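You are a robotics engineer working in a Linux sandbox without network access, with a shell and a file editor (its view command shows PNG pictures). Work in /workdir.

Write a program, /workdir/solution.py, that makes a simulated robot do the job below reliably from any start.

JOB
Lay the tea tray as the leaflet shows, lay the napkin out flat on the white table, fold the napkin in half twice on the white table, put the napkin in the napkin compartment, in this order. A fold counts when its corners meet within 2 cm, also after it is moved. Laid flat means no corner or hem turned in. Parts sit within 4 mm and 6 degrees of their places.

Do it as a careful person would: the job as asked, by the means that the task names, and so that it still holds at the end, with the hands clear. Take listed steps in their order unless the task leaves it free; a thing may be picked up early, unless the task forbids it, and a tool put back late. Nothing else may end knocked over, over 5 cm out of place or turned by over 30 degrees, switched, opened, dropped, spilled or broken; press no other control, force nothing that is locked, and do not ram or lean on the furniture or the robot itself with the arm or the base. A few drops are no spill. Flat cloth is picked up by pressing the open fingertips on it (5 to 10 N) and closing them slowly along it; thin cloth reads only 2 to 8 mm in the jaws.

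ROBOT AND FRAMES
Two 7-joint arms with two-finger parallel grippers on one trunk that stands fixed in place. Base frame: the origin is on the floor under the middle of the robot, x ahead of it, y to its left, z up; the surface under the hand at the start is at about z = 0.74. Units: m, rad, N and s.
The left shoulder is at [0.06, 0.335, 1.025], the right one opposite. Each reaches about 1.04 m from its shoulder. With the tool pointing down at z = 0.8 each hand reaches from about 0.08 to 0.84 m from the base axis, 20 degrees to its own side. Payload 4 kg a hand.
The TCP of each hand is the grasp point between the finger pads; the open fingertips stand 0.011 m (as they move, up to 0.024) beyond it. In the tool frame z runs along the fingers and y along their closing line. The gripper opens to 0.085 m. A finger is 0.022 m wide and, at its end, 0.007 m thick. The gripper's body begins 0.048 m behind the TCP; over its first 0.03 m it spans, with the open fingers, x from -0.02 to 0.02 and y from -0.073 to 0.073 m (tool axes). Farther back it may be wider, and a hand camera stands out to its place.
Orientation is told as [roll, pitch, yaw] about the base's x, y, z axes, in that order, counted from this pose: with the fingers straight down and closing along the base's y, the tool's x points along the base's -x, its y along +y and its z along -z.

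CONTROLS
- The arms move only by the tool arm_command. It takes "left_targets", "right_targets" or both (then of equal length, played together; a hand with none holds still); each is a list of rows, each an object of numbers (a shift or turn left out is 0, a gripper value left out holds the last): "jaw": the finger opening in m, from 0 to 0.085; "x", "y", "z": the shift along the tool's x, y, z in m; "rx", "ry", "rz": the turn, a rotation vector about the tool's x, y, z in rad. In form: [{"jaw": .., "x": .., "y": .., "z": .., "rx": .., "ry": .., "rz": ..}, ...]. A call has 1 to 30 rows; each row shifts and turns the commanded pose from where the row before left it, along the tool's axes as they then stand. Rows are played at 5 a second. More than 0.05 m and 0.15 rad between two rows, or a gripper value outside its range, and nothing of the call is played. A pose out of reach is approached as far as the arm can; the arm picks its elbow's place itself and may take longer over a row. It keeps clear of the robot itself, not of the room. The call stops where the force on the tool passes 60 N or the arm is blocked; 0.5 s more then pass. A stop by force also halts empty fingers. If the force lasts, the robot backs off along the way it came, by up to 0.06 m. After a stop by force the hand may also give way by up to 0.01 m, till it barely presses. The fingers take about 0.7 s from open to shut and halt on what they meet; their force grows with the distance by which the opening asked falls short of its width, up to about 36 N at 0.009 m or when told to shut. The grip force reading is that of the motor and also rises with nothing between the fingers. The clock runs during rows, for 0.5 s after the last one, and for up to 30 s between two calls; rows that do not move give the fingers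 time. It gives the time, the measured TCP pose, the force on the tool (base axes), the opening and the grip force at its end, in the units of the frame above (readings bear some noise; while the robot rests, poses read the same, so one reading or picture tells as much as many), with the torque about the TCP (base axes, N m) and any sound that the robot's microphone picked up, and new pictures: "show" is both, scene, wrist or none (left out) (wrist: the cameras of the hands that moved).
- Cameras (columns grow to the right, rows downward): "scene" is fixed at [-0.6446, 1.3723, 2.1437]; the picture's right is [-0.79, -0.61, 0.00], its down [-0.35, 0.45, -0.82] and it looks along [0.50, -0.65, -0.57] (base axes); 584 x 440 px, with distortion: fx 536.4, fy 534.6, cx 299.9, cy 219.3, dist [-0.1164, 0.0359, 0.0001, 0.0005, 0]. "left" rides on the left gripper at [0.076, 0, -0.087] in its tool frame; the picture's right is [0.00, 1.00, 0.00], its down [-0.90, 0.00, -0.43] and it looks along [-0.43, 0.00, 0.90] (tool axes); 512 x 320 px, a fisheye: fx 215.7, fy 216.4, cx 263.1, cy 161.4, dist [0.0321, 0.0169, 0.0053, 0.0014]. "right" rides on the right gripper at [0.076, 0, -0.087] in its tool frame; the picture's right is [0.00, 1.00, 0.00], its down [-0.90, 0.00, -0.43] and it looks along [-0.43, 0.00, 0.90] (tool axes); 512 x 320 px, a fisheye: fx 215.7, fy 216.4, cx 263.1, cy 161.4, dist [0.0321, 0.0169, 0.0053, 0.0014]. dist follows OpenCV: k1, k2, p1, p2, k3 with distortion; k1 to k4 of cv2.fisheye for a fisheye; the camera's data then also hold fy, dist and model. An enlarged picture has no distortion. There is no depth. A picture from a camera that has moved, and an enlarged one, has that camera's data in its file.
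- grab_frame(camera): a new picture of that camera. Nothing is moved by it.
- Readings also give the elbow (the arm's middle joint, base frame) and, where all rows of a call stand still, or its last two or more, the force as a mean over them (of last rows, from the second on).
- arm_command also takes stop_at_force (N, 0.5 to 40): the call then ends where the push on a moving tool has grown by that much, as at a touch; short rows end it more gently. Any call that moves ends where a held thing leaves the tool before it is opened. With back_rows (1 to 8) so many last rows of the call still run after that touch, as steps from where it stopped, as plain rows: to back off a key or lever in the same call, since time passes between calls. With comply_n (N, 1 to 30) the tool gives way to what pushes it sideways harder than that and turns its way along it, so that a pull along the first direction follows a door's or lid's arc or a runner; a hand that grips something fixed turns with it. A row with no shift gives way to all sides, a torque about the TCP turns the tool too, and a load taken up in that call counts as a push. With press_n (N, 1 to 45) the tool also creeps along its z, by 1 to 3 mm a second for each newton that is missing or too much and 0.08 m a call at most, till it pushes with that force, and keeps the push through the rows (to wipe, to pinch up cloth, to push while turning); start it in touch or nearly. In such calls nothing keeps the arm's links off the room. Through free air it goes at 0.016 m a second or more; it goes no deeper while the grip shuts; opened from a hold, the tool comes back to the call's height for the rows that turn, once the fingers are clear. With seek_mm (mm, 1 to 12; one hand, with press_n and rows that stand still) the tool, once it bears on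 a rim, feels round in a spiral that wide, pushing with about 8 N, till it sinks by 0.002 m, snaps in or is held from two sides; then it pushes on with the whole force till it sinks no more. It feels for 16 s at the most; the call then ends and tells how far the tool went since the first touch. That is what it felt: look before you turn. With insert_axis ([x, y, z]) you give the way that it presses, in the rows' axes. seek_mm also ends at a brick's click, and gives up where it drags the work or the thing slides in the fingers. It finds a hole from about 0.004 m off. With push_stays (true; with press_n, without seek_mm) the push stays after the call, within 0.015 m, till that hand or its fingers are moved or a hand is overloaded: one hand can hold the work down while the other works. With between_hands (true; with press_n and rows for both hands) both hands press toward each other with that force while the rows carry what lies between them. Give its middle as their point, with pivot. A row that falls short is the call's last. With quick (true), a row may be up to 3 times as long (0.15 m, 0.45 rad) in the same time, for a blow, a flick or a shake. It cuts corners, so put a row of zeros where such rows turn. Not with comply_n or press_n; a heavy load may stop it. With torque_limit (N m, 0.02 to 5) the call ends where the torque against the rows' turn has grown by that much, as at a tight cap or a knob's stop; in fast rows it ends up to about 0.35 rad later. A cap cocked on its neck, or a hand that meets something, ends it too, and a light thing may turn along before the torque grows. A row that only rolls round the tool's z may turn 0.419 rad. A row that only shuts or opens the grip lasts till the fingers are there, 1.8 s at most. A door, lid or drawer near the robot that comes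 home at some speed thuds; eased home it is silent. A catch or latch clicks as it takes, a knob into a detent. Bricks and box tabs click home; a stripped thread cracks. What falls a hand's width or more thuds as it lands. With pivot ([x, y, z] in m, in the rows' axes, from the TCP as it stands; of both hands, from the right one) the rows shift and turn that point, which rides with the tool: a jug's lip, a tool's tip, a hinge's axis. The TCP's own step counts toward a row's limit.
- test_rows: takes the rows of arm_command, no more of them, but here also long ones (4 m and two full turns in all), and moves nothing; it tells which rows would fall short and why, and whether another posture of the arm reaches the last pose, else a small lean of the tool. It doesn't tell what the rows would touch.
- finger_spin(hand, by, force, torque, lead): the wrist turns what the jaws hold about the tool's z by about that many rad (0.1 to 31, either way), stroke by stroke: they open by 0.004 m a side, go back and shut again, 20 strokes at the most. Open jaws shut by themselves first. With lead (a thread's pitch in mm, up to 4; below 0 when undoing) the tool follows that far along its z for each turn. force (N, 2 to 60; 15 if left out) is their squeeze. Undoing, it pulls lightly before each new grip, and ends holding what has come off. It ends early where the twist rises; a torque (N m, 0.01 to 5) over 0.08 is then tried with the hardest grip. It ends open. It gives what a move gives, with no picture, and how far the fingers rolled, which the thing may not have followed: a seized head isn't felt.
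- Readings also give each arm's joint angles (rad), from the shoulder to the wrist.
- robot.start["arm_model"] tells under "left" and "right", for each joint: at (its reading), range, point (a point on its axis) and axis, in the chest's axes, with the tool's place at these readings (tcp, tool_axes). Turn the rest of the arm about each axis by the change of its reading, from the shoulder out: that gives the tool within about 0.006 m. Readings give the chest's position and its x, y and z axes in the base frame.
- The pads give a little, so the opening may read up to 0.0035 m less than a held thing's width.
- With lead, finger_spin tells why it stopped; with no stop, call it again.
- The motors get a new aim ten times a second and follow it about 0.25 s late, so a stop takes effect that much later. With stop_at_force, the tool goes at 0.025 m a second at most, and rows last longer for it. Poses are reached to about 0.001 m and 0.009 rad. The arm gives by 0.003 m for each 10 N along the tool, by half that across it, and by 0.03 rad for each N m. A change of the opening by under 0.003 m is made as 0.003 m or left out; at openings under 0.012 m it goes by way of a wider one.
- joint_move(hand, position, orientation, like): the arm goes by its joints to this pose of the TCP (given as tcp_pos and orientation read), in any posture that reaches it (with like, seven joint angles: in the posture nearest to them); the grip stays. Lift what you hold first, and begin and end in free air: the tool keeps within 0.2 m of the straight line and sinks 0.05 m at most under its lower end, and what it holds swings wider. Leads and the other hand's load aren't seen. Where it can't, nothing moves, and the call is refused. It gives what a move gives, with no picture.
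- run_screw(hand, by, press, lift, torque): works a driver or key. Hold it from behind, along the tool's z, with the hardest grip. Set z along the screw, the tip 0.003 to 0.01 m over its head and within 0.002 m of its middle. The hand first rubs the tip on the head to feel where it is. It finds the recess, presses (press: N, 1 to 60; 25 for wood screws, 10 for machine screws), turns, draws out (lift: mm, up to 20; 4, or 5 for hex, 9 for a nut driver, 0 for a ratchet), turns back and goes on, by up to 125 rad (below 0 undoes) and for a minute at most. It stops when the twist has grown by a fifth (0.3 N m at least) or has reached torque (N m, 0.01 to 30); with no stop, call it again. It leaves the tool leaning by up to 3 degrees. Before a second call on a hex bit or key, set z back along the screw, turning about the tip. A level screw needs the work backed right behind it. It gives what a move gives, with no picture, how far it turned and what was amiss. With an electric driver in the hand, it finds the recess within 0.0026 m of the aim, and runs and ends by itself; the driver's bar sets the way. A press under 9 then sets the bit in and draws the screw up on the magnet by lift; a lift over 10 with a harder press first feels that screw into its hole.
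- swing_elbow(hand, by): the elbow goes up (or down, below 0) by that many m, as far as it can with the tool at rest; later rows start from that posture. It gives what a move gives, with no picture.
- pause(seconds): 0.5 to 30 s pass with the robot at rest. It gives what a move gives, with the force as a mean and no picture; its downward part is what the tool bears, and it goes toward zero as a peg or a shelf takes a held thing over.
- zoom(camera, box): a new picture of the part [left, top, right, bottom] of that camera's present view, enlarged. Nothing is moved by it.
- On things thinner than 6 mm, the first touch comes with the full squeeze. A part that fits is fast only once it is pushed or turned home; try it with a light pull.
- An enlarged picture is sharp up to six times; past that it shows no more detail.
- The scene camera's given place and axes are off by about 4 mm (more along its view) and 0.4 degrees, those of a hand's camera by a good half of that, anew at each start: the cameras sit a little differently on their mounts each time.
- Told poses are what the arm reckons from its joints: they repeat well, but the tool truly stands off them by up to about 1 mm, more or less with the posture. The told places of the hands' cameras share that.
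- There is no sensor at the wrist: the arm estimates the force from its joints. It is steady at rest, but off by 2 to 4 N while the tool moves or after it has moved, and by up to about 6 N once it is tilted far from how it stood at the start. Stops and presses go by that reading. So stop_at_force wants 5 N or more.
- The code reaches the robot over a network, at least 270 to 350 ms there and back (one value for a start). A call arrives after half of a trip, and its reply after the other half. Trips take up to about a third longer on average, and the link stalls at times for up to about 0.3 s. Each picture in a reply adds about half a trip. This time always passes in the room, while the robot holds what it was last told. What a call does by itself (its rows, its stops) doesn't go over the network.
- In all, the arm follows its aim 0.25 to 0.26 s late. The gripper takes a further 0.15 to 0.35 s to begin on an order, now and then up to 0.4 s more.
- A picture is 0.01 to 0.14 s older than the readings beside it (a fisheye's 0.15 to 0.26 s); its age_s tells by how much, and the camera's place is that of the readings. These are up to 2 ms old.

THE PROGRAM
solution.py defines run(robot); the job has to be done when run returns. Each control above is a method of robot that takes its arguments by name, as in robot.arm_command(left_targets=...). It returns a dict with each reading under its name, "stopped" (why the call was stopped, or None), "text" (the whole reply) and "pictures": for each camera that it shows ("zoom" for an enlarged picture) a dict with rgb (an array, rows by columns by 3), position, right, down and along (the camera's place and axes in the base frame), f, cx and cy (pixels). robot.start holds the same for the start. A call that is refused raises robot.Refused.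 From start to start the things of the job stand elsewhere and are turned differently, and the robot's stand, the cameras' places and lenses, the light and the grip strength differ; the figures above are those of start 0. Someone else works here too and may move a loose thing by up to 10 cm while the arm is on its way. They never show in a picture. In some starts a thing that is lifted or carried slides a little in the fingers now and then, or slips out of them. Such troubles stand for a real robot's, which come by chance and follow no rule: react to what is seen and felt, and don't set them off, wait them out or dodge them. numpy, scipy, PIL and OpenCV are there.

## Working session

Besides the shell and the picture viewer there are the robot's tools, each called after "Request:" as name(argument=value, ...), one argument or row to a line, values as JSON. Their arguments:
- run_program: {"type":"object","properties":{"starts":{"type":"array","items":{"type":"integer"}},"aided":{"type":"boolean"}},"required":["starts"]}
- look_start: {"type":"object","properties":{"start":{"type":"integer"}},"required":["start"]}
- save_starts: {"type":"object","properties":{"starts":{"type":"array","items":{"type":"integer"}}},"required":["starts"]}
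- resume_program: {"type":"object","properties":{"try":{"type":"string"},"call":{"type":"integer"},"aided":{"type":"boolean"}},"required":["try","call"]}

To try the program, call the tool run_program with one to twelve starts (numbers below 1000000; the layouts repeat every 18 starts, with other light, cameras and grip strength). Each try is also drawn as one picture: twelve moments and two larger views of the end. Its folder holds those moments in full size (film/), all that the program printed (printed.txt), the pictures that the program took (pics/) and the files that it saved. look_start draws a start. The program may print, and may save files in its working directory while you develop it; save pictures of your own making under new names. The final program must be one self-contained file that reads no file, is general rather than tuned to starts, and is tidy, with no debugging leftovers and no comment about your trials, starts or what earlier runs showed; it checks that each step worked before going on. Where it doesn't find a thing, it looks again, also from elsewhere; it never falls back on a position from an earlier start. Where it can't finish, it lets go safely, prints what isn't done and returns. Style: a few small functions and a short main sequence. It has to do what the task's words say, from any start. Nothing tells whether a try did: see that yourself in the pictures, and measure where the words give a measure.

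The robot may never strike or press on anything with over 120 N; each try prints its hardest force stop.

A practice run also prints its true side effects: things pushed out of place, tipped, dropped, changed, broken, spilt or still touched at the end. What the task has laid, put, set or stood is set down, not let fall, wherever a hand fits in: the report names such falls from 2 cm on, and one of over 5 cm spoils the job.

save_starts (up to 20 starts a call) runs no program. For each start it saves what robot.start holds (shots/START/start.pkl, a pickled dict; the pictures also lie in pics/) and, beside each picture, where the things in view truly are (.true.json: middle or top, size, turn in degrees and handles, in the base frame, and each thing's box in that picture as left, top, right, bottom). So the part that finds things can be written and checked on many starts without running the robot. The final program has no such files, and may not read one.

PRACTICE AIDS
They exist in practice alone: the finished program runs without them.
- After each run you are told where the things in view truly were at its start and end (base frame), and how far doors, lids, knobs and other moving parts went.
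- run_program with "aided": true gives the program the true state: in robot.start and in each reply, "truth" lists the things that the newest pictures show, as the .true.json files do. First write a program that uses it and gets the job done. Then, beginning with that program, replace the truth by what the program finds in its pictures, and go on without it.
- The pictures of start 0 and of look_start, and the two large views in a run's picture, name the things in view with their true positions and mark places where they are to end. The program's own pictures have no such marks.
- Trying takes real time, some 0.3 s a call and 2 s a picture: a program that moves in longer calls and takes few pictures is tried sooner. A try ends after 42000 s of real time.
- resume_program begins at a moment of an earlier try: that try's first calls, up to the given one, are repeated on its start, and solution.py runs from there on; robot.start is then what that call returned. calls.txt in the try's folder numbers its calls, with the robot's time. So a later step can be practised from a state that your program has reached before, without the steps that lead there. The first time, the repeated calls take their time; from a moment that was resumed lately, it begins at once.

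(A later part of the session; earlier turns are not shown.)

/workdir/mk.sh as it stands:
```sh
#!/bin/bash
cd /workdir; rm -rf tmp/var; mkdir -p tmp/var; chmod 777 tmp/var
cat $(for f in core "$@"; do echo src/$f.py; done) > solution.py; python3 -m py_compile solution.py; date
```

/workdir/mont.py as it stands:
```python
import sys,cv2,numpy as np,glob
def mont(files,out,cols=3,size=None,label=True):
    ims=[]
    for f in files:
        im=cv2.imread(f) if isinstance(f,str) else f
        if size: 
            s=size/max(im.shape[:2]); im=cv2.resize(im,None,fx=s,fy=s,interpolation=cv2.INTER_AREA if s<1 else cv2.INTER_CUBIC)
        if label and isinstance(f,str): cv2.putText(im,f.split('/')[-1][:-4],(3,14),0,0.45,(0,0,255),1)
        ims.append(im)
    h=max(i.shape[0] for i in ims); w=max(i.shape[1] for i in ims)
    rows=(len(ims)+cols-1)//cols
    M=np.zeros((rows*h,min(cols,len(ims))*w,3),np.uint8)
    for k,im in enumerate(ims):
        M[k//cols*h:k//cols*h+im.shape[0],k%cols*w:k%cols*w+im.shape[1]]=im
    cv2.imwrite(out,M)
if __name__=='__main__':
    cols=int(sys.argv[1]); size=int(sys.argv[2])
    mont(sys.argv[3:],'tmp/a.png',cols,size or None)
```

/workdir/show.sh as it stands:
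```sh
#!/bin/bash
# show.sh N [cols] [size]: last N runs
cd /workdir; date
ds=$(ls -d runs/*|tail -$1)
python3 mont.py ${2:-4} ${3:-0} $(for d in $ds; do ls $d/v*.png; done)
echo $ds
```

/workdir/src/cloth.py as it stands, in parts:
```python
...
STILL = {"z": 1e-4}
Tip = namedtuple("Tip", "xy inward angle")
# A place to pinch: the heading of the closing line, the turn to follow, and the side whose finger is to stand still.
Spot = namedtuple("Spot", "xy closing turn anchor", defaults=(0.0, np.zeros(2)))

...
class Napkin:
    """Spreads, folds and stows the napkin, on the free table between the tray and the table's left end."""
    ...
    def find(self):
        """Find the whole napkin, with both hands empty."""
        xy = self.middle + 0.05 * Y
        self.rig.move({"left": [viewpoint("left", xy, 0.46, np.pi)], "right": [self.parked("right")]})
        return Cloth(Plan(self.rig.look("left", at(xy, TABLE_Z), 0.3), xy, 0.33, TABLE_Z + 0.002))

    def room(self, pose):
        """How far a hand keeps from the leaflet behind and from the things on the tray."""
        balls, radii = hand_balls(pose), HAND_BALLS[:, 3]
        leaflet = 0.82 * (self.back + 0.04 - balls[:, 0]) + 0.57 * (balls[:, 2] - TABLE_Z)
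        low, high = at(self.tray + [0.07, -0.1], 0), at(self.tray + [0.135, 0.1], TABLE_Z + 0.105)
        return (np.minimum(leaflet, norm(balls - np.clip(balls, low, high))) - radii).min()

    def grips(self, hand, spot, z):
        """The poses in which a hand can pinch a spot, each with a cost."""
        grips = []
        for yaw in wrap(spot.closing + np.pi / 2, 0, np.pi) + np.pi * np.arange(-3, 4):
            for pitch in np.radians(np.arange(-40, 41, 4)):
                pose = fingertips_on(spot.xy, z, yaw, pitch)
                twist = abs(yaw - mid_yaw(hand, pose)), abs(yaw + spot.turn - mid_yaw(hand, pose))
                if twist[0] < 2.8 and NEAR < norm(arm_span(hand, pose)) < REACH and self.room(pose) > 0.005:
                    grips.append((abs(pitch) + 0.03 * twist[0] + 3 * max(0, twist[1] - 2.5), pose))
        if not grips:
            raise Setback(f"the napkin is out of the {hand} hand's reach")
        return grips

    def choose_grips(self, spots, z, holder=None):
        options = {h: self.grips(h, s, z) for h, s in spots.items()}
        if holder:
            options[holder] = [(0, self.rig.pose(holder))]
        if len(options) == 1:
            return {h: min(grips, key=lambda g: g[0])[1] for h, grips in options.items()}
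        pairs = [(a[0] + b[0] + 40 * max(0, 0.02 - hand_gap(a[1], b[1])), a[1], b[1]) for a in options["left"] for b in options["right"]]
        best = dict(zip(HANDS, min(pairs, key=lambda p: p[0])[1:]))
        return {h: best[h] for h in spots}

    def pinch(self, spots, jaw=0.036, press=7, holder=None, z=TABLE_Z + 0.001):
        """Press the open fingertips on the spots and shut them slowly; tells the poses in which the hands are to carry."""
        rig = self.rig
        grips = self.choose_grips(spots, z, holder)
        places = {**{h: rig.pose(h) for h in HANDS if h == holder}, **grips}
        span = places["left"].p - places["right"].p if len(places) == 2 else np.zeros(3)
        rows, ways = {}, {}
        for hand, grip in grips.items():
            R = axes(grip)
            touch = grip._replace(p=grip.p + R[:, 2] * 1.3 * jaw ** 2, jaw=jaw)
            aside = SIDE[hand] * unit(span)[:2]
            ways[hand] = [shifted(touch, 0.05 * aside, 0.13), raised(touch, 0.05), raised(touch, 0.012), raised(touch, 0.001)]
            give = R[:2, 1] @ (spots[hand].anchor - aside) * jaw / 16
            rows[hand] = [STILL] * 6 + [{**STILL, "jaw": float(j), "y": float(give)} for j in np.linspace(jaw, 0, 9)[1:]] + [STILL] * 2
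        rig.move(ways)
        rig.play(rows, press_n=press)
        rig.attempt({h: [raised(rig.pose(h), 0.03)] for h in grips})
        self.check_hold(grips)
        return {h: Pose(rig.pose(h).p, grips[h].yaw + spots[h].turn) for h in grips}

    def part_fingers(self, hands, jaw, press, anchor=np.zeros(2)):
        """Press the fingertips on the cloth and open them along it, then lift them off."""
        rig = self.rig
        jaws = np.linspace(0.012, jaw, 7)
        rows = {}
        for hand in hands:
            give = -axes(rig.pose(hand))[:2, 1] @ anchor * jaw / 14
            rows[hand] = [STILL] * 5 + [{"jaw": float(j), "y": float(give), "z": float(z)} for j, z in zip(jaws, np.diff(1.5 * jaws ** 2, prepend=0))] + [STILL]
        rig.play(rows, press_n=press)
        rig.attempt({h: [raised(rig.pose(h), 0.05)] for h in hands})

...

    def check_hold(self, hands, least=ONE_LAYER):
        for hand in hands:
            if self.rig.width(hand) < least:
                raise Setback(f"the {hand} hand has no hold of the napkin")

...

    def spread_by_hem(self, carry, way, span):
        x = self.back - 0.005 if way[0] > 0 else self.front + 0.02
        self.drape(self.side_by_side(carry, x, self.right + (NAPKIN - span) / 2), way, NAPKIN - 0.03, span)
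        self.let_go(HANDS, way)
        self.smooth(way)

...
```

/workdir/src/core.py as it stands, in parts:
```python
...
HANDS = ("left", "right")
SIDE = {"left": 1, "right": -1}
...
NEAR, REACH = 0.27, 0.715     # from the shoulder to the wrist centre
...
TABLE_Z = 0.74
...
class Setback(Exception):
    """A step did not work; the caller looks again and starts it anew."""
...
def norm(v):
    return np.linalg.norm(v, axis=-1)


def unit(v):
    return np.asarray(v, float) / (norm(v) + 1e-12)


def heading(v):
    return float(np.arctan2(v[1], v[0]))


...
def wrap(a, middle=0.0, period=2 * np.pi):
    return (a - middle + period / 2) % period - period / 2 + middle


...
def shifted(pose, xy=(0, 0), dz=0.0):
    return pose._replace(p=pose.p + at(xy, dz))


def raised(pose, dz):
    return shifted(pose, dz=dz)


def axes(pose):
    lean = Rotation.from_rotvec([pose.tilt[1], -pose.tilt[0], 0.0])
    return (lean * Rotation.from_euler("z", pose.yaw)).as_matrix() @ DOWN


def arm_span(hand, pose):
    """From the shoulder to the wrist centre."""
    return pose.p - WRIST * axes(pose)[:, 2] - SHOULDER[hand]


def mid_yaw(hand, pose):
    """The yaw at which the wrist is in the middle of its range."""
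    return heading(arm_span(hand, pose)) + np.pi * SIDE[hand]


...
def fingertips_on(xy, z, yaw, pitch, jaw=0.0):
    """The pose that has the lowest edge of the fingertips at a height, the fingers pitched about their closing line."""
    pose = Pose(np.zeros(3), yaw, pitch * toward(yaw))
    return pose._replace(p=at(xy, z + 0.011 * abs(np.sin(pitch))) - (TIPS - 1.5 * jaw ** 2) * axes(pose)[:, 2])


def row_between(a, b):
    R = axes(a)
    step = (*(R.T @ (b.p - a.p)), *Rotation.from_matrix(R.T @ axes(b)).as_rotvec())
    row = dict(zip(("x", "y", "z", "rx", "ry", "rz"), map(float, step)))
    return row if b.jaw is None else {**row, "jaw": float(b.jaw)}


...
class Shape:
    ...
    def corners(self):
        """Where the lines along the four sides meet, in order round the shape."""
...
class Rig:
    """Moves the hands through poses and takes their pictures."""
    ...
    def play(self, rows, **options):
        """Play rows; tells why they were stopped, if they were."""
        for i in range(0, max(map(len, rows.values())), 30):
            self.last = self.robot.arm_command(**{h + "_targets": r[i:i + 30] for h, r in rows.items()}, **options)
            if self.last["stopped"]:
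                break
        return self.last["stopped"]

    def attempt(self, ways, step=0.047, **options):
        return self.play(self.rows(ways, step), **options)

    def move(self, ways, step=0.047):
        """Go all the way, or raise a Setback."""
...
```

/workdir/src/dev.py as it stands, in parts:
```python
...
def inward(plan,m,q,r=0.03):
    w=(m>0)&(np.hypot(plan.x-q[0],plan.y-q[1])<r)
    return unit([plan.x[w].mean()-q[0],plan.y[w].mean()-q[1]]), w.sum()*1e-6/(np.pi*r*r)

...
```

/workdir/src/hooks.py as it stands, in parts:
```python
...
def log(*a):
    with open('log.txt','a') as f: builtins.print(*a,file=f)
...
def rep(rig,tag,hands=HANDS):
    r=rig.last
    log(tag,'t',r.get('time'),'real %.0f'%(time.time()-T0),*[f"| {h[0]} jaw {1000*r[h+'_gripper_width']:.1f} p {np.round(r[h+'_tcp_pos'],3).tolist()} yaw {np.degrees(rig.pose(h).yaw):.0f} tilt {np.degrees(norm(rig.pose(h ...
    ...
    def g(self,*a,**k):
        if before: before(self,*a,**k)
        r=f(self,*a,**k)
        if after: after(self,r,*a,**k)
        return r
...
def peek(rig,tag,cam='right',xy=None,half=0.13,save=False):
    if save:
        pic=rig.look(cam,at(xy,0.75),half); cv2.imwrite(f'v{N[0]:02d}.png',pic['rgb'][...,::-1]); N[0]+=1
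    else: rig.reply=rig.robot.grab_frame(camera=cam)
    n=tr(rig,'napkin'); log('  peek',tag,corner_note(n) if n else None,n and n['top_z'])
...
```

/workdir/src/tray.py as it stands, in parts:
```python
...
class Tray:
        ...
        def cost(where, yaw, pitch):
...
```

```bash
cd /workdir; cat src/e16.py; python3 - <<'E'
c=open('src/cloth.py').read()
c=c.replace('''# A place to pinch: the heading of the closing line, the turn to follow, and the side whose finger is to stand still.
Spot = namedtuple("Spot", "xy closing turn anchor", defaults=(0.0, np.zeros(2)))''','''# A place to touch: the heading of the closing line, the turn or the slide that is to follow, and how far the closing line may be off.
Spot = namedtuple("Spot", "xy closing turn slide leeway", defaults=(0.0, np.zeros(2), 0.3))''')
a=c.index('    def grips(self'); b=c.index('    def choose_grips')
c=c[:a]+'''    def grips(self, hand, spot, z):
        """The best poses in which a hand can touch a spot, each with a cost."""
        grips = []
        for off in np.linspace(-1, 1, 5):
            for yaw in wrap(spot.closing + np.pi / 2, 0, np.pi) + off * spot.leeway + np.pi * np.arange(-2, 3):
                for pitch in np.radians(np.arange(-40, 41, 4)):
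                    pose = fingertips_on(spot.xy, z, yaw, pitch)
                    twist = abs(yaw - mid_yaw(hand, pose)), abs(yaw + spot.turn - mid_yaw(hand, pose))
                    if twist[0] < 2.8 and all(NEAR < norm(arm_span(hand, p)) < REACH and self.room(p) > 0.005 for p in (pose, shifted(pose, spot.slide))):
                        grips.append((abs(pitch) + abs(off) + 0.03 * twist[0] + 3 * max(0, twist[1] - 2.5), pose))
        if not grips:
            raise Setback(f"the napkin is out of the {hand} hand's reach")
        return sorted(grips, key=lambda g: g[0])[:50]

'''+c[b:]
c=c.replace("give = R[:2, 1] @ (spots[hand].anchor - aside) * jaw / 16","give = -R[:2, 1] @ aside * jaw / 16")
a=c.index('    def part_fingers'); b=c.index('    def check_hold')
c=c[:a]+'''    def stroke(self, spots, press=5):
        """Slide the shut fingertips over the cloth; a hand whose spot has no slide pins the cloth down meanwhile."""
        rig = self.rig
        grips = self.choose_grips(spots, TABLE_Z + 0.002)
        rig.move({h: [raised(g, 0.08)._replace(jaw=0.0), raised(g, 0.015), raised(g, 0.001)] for h, g in grips.items()})
        slides = {h: [STILL] * 4 + [row_between(g, shifted(g, spots[h].slide / 12))] * 12 for h, g in grips.items() if spots[h].slide.any()}
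        for hand in set(spots) - set(slides):
            rig.play({hand: [STILL] * 5}, press_n=15, push_stays=True)
        rig.play(slides, press_n=press)
        rig.attempt({h: [raised(rig.pose(h), 0.08)] for h in spots})

    def iron(self, corner, inward, start=0.06, end=-0.012, press=5):
        """Stroke a turned-in corner outward while the other hand pins the napkin."""
        hand, other = HANDS if inward[1] < 0 else HANDS[::-1]
        self.stroke({hand: Spot(corner + start * inward, heading(inward), slide=(end - start) * inward, leeway=1.5),
                     other: Spot(corner + 0.24 * inward, heading(inward), leeway=1.5)}, press)

'''+c[b:]
a=c.index('        rig = self.rig\n        spots = {h: Spot(rig.pose(h).p[:2] - 0.215'); b=c.index('    def spread_by_hem')
c=c[:a]+'''        self.stroke({h: Spot(self.rig.pose(h).p[:2] - 0.215 * way - 0.008 * SIDE[h] * Y, 0.0, slide=0.003 * SIDE[h] * Y - 0.045 * way, leeway=1.5) for h in HANDS})

'''+c[b:]
open('src/cloth.py','w').write(c)
E
cat > src/e17.py <<'E'
def run(robot):
    rig=Rig(robot); nap=Napkin(rig,np.array([0.505,-0.08]))
    for k,press in enumerate((5,8,8)):
        cloth=nap.find()
        cs=cloth.corners(); gaps=[norm(cloth.outline-c).min() for c in cs]
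        log('gaps',np.round(1000*np.array(gaps)))
        if max(gaps)<0.005: return
        c=cs[np.argmax(gaps)]
        nap.iron(c,unit(cs.mean(0)-c),start=0.03+2*max(gaps),press=press); rep(rig,'ironed')
    nap.find()
E
./mk.sh cloth hooks e17
```

```text
def run(robot):
    rig = Rig(robot)
    nap=Napkin(rig,np.array([0.505,-0.08]))
    cloth=nap.find()
    rig.go('left',nap.parked('left'))
    for k in range(2):
        C=cloth.corners(); d=[norm(cloth.outline-c).min() for c in C]; log('short',np.round(d,3))
        c=C[np.argmax(d)]; inward=unit(C.mean(0)-c)
        if k==1: c=C[np.argmax(C@[1,-1])]; inward=unit(C.mean(0)-c)
        nap.iron('right',Spot(c+0.065*inward,heading(inward),0,inward))
        rep(rig,'ironed',['right'])
        cloth=nap.find()
        rig.go('left',nap.parked('left'))
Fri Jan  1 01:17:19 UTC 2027
```

Request:
resume_program(
  try="030_start7",
  call=33,
  aided=true,
)

```text
start 7: the program ran to its end; ended at 162 s after 20 calls; force stops 0; side effects: none; picture: runs/036_start7/film.png
truly, at the start (base frame, m): coaster middle [0.618, -0.35, 0.748], turned -149.0 degrees; teacup middle [0.797, -0.225, 0.773], turned -95.0 degrees; teacup cover middle [0.496, -0.379, 0.753], turned 51.0 degrees; sugar pot middle [0.604, -0.241, 0.761], turned 2.0 degrees; sugar pot lid middle [0.63, -0.475, 0.753], turned 136.0 degrees; creamer middle [0.423, -0.244, 0.766], turned 80.0 degrees; napkin middle [0.423, 0.24, 0.76], its own corners [[0.477, 0.258, 0.741], [0.423, 0.329, 0.744], [0.374, 0.301, 0.741], [0.437, 0.124, 0.778]], 24% lying open; white table top [0.645, 0.12, 0.74], turned 90.0 degrees; napkin compartment top [0.445, -0.08, 0.746], turned -90.0 degrees; tea tray middle [0.505, -0.08, 0.749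], turned -90.0 degrees; leaflet middle [0.862, 0.088, 0.873], turned -90.0 degrees
truly, at the end (base frame, m): coaster middle [0.618, -0.35, 0.748], turned -149.0 degrees; teacup middle [0.797, -0.225, 0.773], turned -95.0 degrees; teacup cover middle [0.496, -0.379, 0.753], turned 51.0 degrees; sugar pot middle [0.604, -0.241, 0.761], turned 2.0 degrees; sugar pot lid middle [0.63, -0.475, 0.753], turned 136.0 degrees; creamer middle [0.423, -0.244, 0.766], turned 80.0 degrees; napkin middle [0.437, 0.183, 0.741], its own corners [[0.558, 0.046, 0.749], [0.583, 0.313, 0.741], [0.312, 0.315, 0.746], [0.321, 0.063, 0.746]], 92% lying open; white table top [0.645, 0.12, 0.74], turned 90.0 degrees; napkin compartment top [0.445, -0.08, 0.746], turned -90.0 degrees; tea tray middle [0.505, -0.08, 0.749], turned -90.0 degrees
```

```bash
cd /workdir; d=$(ls -d runs/*|tail -1); cut -c1-230 $d/log.txt; ./show.sh 1 4 330
```

```text
VIEW 0 area 1.00 sides [277, 272, 265, 272] misfit [17, 12] (('open 0.96', [[0.628, 0.104, 0.749], [0.634, 0.373, 0.742], [0.361, 0.386, 0.745], [0.388, 0.138, 0.747]]), 0.749)
gaps [17.  3.  0.  2.]
ironed t 119.0 real 761 | l jaw 0.0 p [0.53, 0.277, 0.837] yaw 135 tilt 0 F [-1, 1, -1] | r jaw 0.0 p [0.349, 0.103, 0.841] yaw -45 tilt 0 F [0, 0, -1]
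VIEW 1 area 0.91 sides [260, 244, 262, 270] misfit [6, 15] (('open 0.87', [[0.607, 0.096, 0.747], [0.634, 0.366, 0.741], [0.362, 0.372, 0.745], [0.391, 0.131, 0.756]]), 0.759)
gaps [6. 0. 6. 5.]
ironed t 137.0 real 866 | l jaw 0.0 p [0.539, 0.289, 0.837] yaw 135 tilt 0 F [-2, 1, -1] | r jaw 0.0 p [0.361, 0.111, 0.838] yaw -45 tilt 0 F [0, -1, -2]
VIEW 2 area 0.96 sides [270, 265, 265, 265] misfit [14, 10] (('open 0.92', [[0.601, 0.09, 0.748], [0.611, 0.359, 0.741], [0.34, 0.347, 0.746], [0.362, 0.1, 0.748]]), 0.754)
gaps [ 1. 14.  4.  4.]
ironed t 156.3 real 961 | l jaw 0.0 p [0.505, 0.254, 0.837] yaw 136 tilt 0 F [0, 1, -2] | r jaw 0.0 p [0.332, 0.074, 0.839] yaw -45 tilt 0 F [1, 0, -1]
VIEW 3 area 0.96 sides [268, 261, 266, 271] misfit [15, 11] (('open 0.92', [[0.558, 0.046, 0.749], [0.583, 0.313, 0.741], [0.312, 0.315, 0.746], [0.321, 0.063, 0.746]]), 0.754)
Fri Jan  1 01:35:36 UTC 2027
runs/036_start7
```

View /workdir/tmp/a.png

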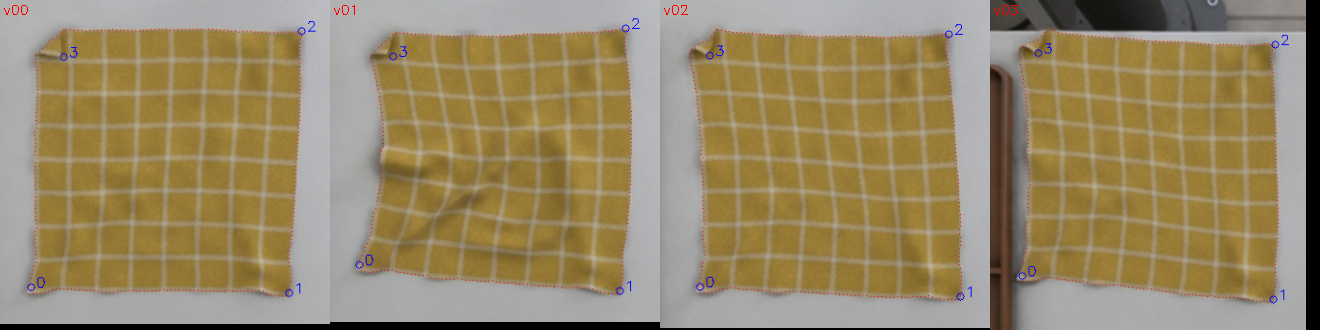

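```bash
cd /workdir; python3 - <<'E'
c=open('src/cloth.py').read()
a=c.index('    def stroke(self'); b=c.index('    def check_hold')
c=c[:a]+'''    def touch(self, spots, z):
        """Bring the shut fingertips to just over the spots."""
        grips = self.choose_grips(spots, z)
        self.rig.move({h: [raised(g, 0.08)._replace(jaw=0.0), raised(g, 0.015), g] for h, g in grips.items()})
        return grips

    def stroke(self, spots, press=5):
        """Draw the cloth along with the shut fingertips."""
        rig = self.rig
        grips = self.touch(spots, TABLE_Z + 0.003)
        rig.play({h: [STILL] * 4 + [row_between(g, shifted(g, spots[h].slide / 10))] * 10 for h, g in grips.items()}, press_n=press)
        rig.attempt({h: [raised(rig.pose(h), 0.08)] for h in spots})

    def brush(self, corner, inward, start=0.06, z=0.0038):
        """Brush a turned-in corner outward, the fingertips just clear of the flat cloth, while the other hand pins it."""
        rig = self.rig
        hand, other = HANDS if inward[1] < 0 else HANDS[::-1]
        slide = -(start + 0.015) * inward
        grips = self.touch({hand: Spot(corner + start * inward, heading(inward), slide=slide, leeway=1.5),
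                            other: Spot(corner + (start + 0.13) * inward, heading(inward), leeway=1.5)}, TABLE_Z + z)
        rig.play({other: [STILL] * 5}, press_n=8, push_stays=True)
        rig.attempt({hand: [grips[hand], shifted(grips[hand], slide)]}, step=0.008)
        rep(rig,'  brushed')
        rig.attempt({h: [raised(rig.pose(h), 0.08)] for h in HANDS})

'''+c[b:]
open('src/cloth.py','w').write(c)
E
cat > src/e17.py <<'E'
def run(robot):
    rig=Rig(robot); nap=Napkin(rig,np.array([0.505,-0.08]))
    for k,z in enumerate((0.004,0.003)):
        cloth=nap.find()
        cs=cloth.corners(); gaps=[norm(cloth.outline-c).min() for c in cs]
        log('gaps',np.round(1000*np.array(gaps)))
        if max(gaps)<0.005: return
        c=cs[np.argmax(gaps)]
        nap.brush(c,unit(cs.mean(0)-c),start=0.025+2*max(gaps),z=z)
    nap.find()
E
./mk.sh cloth hooks e17
```

```text
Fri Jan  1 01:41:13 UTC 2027
```

Request:
resume_program(
  try="030_start7",
  call=33,
  aided=true,
)

```text
start 7: the program ran to its end; ended at 139 s after 14 calls; force stops 0; side effects: none; picture: runs/037_start7/film.png
truly, at the start (base frame, m): coaster middle [0.618, -0.35, 0.748], turned -149.0 degrees; teacup middle [0.797, -0.225, 0.773], turned -95.0 degrees; teacup cover middle [0.496, -0.379, 0.753], turned 51.0 degrees; sugar pot middle [0.604, -0.241, 0.761], turned 2.0 degrees; sugar pot lid middle [0.63, -0.475, 0.753], turned 136.0 degrees; creamer middle [0.423, -0.244, 0.766], turned 80.0 degrees; napkin middle [0.423, 0.24, 0.76], its own corners [[0.477, 0.258, 0.741], [0.423, 0.329, 0.744], [0.374, 0.301, 0.741], [0.437, 0.124, 0.778]], 24% lying open; white table top [0.645, 0.12, 0.74], turned 90.0 degrees; napkin compartment top [0.445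, -0.08, 0.746], turned -90.0 degrees; tea tray middle [0.505, -0.08, 0.749], turned -90.0 degrees; leaflet middle [0.862, 0.088, 0.873], turned -90.0 degrees
truly, at the end (base frame, m): coaster middle [0.618, -0.35, 0.748], turned -149.0 degrees; teacup middle [0.797, -0.225, 0.773], turned -95.0 degrees; teacup cover middle [0.496, -0.379, 0.753], turned 51.0 degrees; sugar pot middle [0.604, -0.241, 0.761], turned 2.0 degrees; sugar pot lid middle [0.63, -0.475, 0.753], turned 136.0 degrees; creamer middle [0.423, -0.244, 0.766], turned 80.0 degrees; napkin middle [0.494, 0.244, 0.741], its own corners [[0.628, 0.104, 0.749], [0.634, 0.373, 0.742], [0.362, 0.386, 0.745], [0.377, 0.127, 0.764]], 97% lying open; white table top [0.645, 0.12, 0.74], turned 90.0 degrees; napkin compartment top [0.445, -0.08, 0.746], turned -90.0 degrees; tea tray middle [0.505, -0.08, 0.749], turned -90.0 degrees
```

```bash
cd /workdir; d=$(ls -d runs/*|tail -1); cut -c1-230 $d/log.txt; ./show.sh 1 4 330
```

```text
VIEW 0 area 1.00 sides [277, 272, 265, 272] misfit [17, 12] (('open 0.96', [[0.628, 0.104, 0.749], [0.634, 0.373, 0.742], [0.361, 0.386, 0.745], [0.388, 0.138, 0.747]]), 0.749)
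gaps [17.  3.  0.  2.]
  brushed t 116.2 real 39 | l jaw 0.0 p [0.495, 0.242, 0.765] yaw 178 tilt 4 F [-3, 2, 9] | r jaw 0.0 p [0.348, 0.101, 0.768] yaw -45 tilt 4 F [0, 0, 1]
VIEW 1 area 1.00 sides [278, 271, 265, 271] misfit [13, 7] (('open 0.97', [[0.628, 0.104, 0.749], [0.634, 0.373, 0.742], [0.362, 0.386, 0.745], [0.377, 0.127, 0.764]]), 0.764)
gaps [13.  3.  0.  2.]
  brushed t 132.4 real 86 | l jaw 0.0 p [0.491, 0.235, 0.766] yaw 177 tilt 3 F [0, 0, 8] | r jaw 0.0 p [0.348, 0.1, 0.768] yaw -45 tilt 4 F [0, 0, 1]
VIEW 2 area 1.00 sides [277, 272, 265, 272] misfit [14, 9] (('open 0.97', [[0.628, 0.104, 0.749], [0.634, 0.373, 0.742], [0.362, 0.386, 0.745], [0.377, 0.127, 0.764]]), 0.764)
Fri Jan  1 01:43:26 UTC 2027
runs/037_start7
```

View /workdir/tmp/a.png

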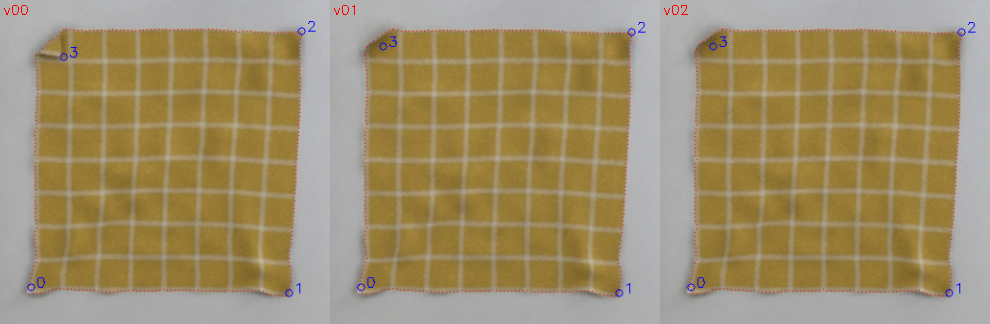

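```bash
cd /workdir; cat > src/e17.py <<'E'
def run(robot):
    rig=Rig(robot); nap=Napkin(rig,np.array([0.505,-0.08]))
    cloth=nap.find(); cs=cloth.corners(); gaps=[norm(cloth.outline-c).min() for c in cs]
    corner=cs[np.argmax(gaps)]; inward=unit(cs.mean(0)-corner); g=max(gaps)+0.002
    hand,other='right','left'; start=0.06
    for k in range(2):
        grips=nap.touch({hand: Spot(corner+start*inward,heading(inward),leeway=0.01), other: Spot(corner+0.2*inward,heading(inward),leeway=1.5)},TABLE_Z+0.0035)
        rig.play({other:[STILL]*5},press_n=8,push_stays=True)
        G=grips[hand]
        if k==0:
            rig.attempt({hand:[G,shifted(G,-(start-0.011)*inward)]},step=0.008); peek(rig,'over flap',save=True,xy=corner+0.02*inward,half=0.05)
            rig.play({hand:[STILL]*25},press_n=12); peek(rig,'pressed'); rep(rig,'pressed')
        else:
            jaw=0.024
            G=raised(G,-1.5*jaw**2)._replace(jaw=jaw)
            rig.attempt({hand:[G,G,shifted(G,-(start-g)*inward)]},step=0.008); peek(rig,'over flap',save=True,xy=corner+0.02*inward,half=0.05)
            give=axes(G)[:2,1]@inward*0.012/8
            rig.play({hand:[STILL]*5+[{'jaw':float(j),'y':float(give)} for j in np.linspace(jaw,0.012,5)[1:]]+[STILL]*3},press_n=7); peek(rig,'bent',save=True,xy=corner+0.02*inward,half=0.05); rep(rig,'bent')
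        rig.attempt({h:[raised(rig.pose(h),0.08)] for h in HANDS}); peek(rig,'after',save=True,xy=corner+0.02*inward,half=0.05)
    nap.find()
E
./mk.sh cloth hooks e17
```

```text
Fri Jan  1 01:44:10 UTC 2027
```

Request:
resume_program(
  try="030_start7",
  call=33,
  aided=true,
)

```text
start 7: the program ran to its end; ended at 143 s after 20 calls; force stops 0; side effects: none; picture: runs/038_start7/film.png
truly, at the start (base frame, m): coaster middle [0.618, -0.35, 0.748], turned -149.0 degrees; teacup middle [0.797, -0.225, 0.773], turned -95.0 degrees; teacup cover middle [0.496, -0.379, 0.753], turned 51.0 degrees; sugar pot middle [0.604, -0.241, 0.761], turned 2.0 degrees; sugar pot lid middle [0.63, -0.475, 0.753], turned 136.0 degrees; creamer middle [0.423, -0.244, 0.766], turned 80.0 degrees; napkin middle [0.423, 0.24, 0.76], its own corners [[0.477, 0.258, 0.741], [0.423, 0.329, 0.744], [0.374, 0.301, 0.741], [0.437, 0.124, 0.778]], 24% lying open; white table top [0.645, 0.12, 0.74], turned 90.0 degrees; napkin compartment top [0.445, -0.08, 0.746], turned -90.0 degrees; tea tray middle [0.505, -0.08, 0.749], turned -90.0 degrees; leaflet middle [0.862, 0.088, 0.873], turned -90.0 degrees
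truly, at the end (base frame, m): coaster middle [0.618, -0.35, 0.748], turned -149.0 degrees; teacup middle [0.797, -0.225, 0.773], turned -95.0 degrees; teacup cover middle [0.496, -0.379, 0.753], turned 51.0 degrees; sugar pot middle [0.604, -0.241, 0.761], turned 2.0 degrees; sugar pot lid middle [0.63, -0.475, 0.753], turned 136.0 degrees; creamer middle [0.423, -0.244, 0.766], turned 80.0 degrees; napkin middle [0.487, 0.236, 0.741], its own corners [[0.619, 0.098, 0.747], [0.624, 0.37, 0.742], [0.353, 0.37, 0.745], [0.356, 0.106, 0.757]], 97% lying open; white table top [0.645, 0.12, 0.74], turned 90.0 degrees; napkin compartment top [0.445, -0.08, 0.746], turned -90.0 degrees; tea tray middle [0.505, -0.08, 0.749], turned -90.0 degrees
```

```bash
cd /workdir; d=$(ls -d runs/*|tail -1); cut -c1-200 $d/log.txt; ./show.sh 1 4 300
```

```text
VIEW 0 area 1.00 sides [277, 272, 265, 272] misfit [17, 12] (('open 0.96', [[0.628, 0.104, 0.749], [0.634, 0.373, 0.742], [0.361, 0.386, 0.745], [0.388, 0.138, 0.747]]), 0.749)
  peek over flap ('open 0.97', [[0.628, 0.104, 0.749], [0.634, 0.373, 0.742], [0.362, 0.386, 0.745], [0.358, 0.111, 0.748]]) 0.749
  peek pressed ('open 0.97', [[0.628, 0.104, 0.749], [0.634, 0.373, 0.742], [0.362, 0.386, 0.745], [0.359, 0.109, 0.74]]) 0.749
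pressed t 122.0 real 88 | l jaw 0.0 p [0.504, 0.246, 0.766] yaw 135 tilt 11 F [-1, 0, 8] | r jaw 0.0 p [0.364, 0.123, 0.767] yaw -46 tilt 16 F [-2, 0, 11]
  peek after ('open 0.97', [[0.628, 0.104, 0.749], [0.634, 0.373, 0.742], [0.362, 0.386, 0.745], [0.371, 0.122, 0.764]]) 0.764
  peek over flap ('open 0.96', [[0.619, 0.098, 0.747], [0.626, 0.371, 0.742], [0.354, 0.371, 0.745], [0.352, 0.104, 0.761]]) 0.761
  peek bent ('open 0.94', [[0.619, 0.098, 0.747], [0.626, 0.371, 0.742], [0.354, 0.37, 0.745], [0.361, 0.109, 0.756]]) 0.756
bent t 135.2 real 166 | l jaw 0.0 p [0.506, 0.247, 0.767] yaw 135 tilt 12 F [-2, 0, 9] | r jaw 10.7 p [0.374, 0.132, 0.767] yaw -46 tilt 16 F [-2, -1, 8]
  peek after ('open 0.97', [[0.619, 0.098, 0.747], [0.624, 0.37, 0.742], [0.353, 0.37, 0.745], [0.356, 0.106, 0.757]]) 0.757
VIEW 6 area 0.99 sides [272, 272, 266, 269] misfit [2, 8] (('open 0.97', [[0.619, 0.098, 0.747], [0.624, 0.37, 0.742], [0.353, 0.37, 0.745], [0.356, 0.106, 0.757]]), 0.757)
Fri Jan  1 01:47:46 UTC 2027
runs/038_start7
```

View /workdir/tmp/a.png

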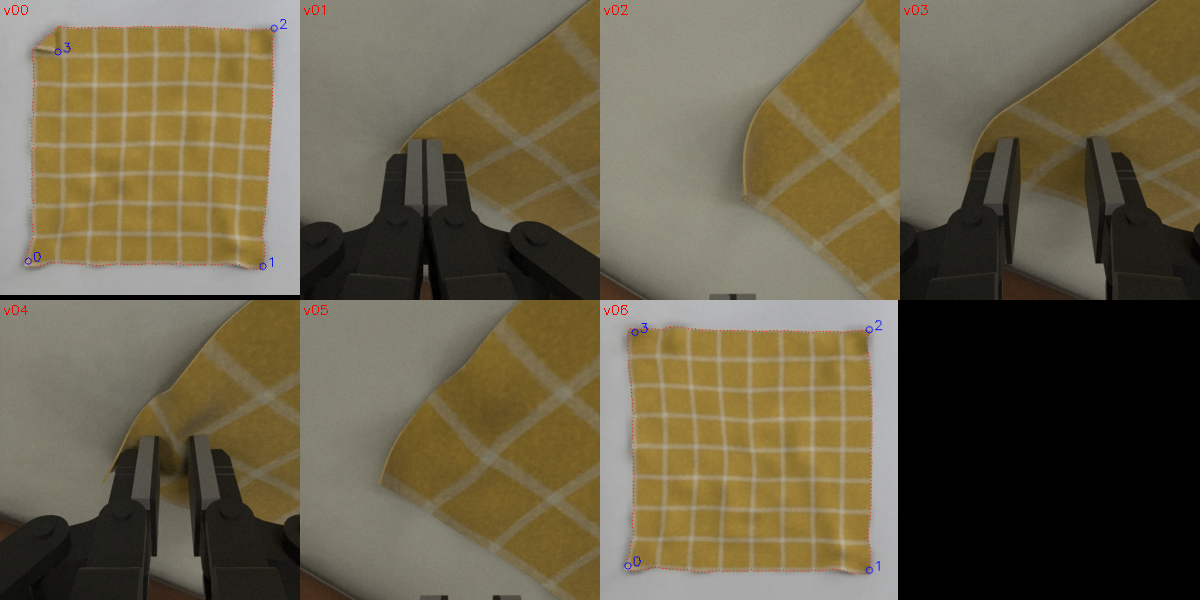

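```bash
cd /workdir; python3 - <<'E'
import cv2,mont
ims=[]
for s,v in ((1,3),(1,11),(3,7),(3,13),(3,14),(4,3),(4,4),(5,7),(5,8),(5,16),(6,12),(2,10),(2,11),(0,4),(7,3)):
    im=cv2.imread(f'runs/030_start{s}/v{v:02d}.png'); cv2.putText(im,f'{s}/{v}',(3,14),0,0.5,(0,0,255)); ims.append(im[:350,:350])
mont.mont(ims,'tmp/a.png',5,290)
E
```

```text
(no output)
```

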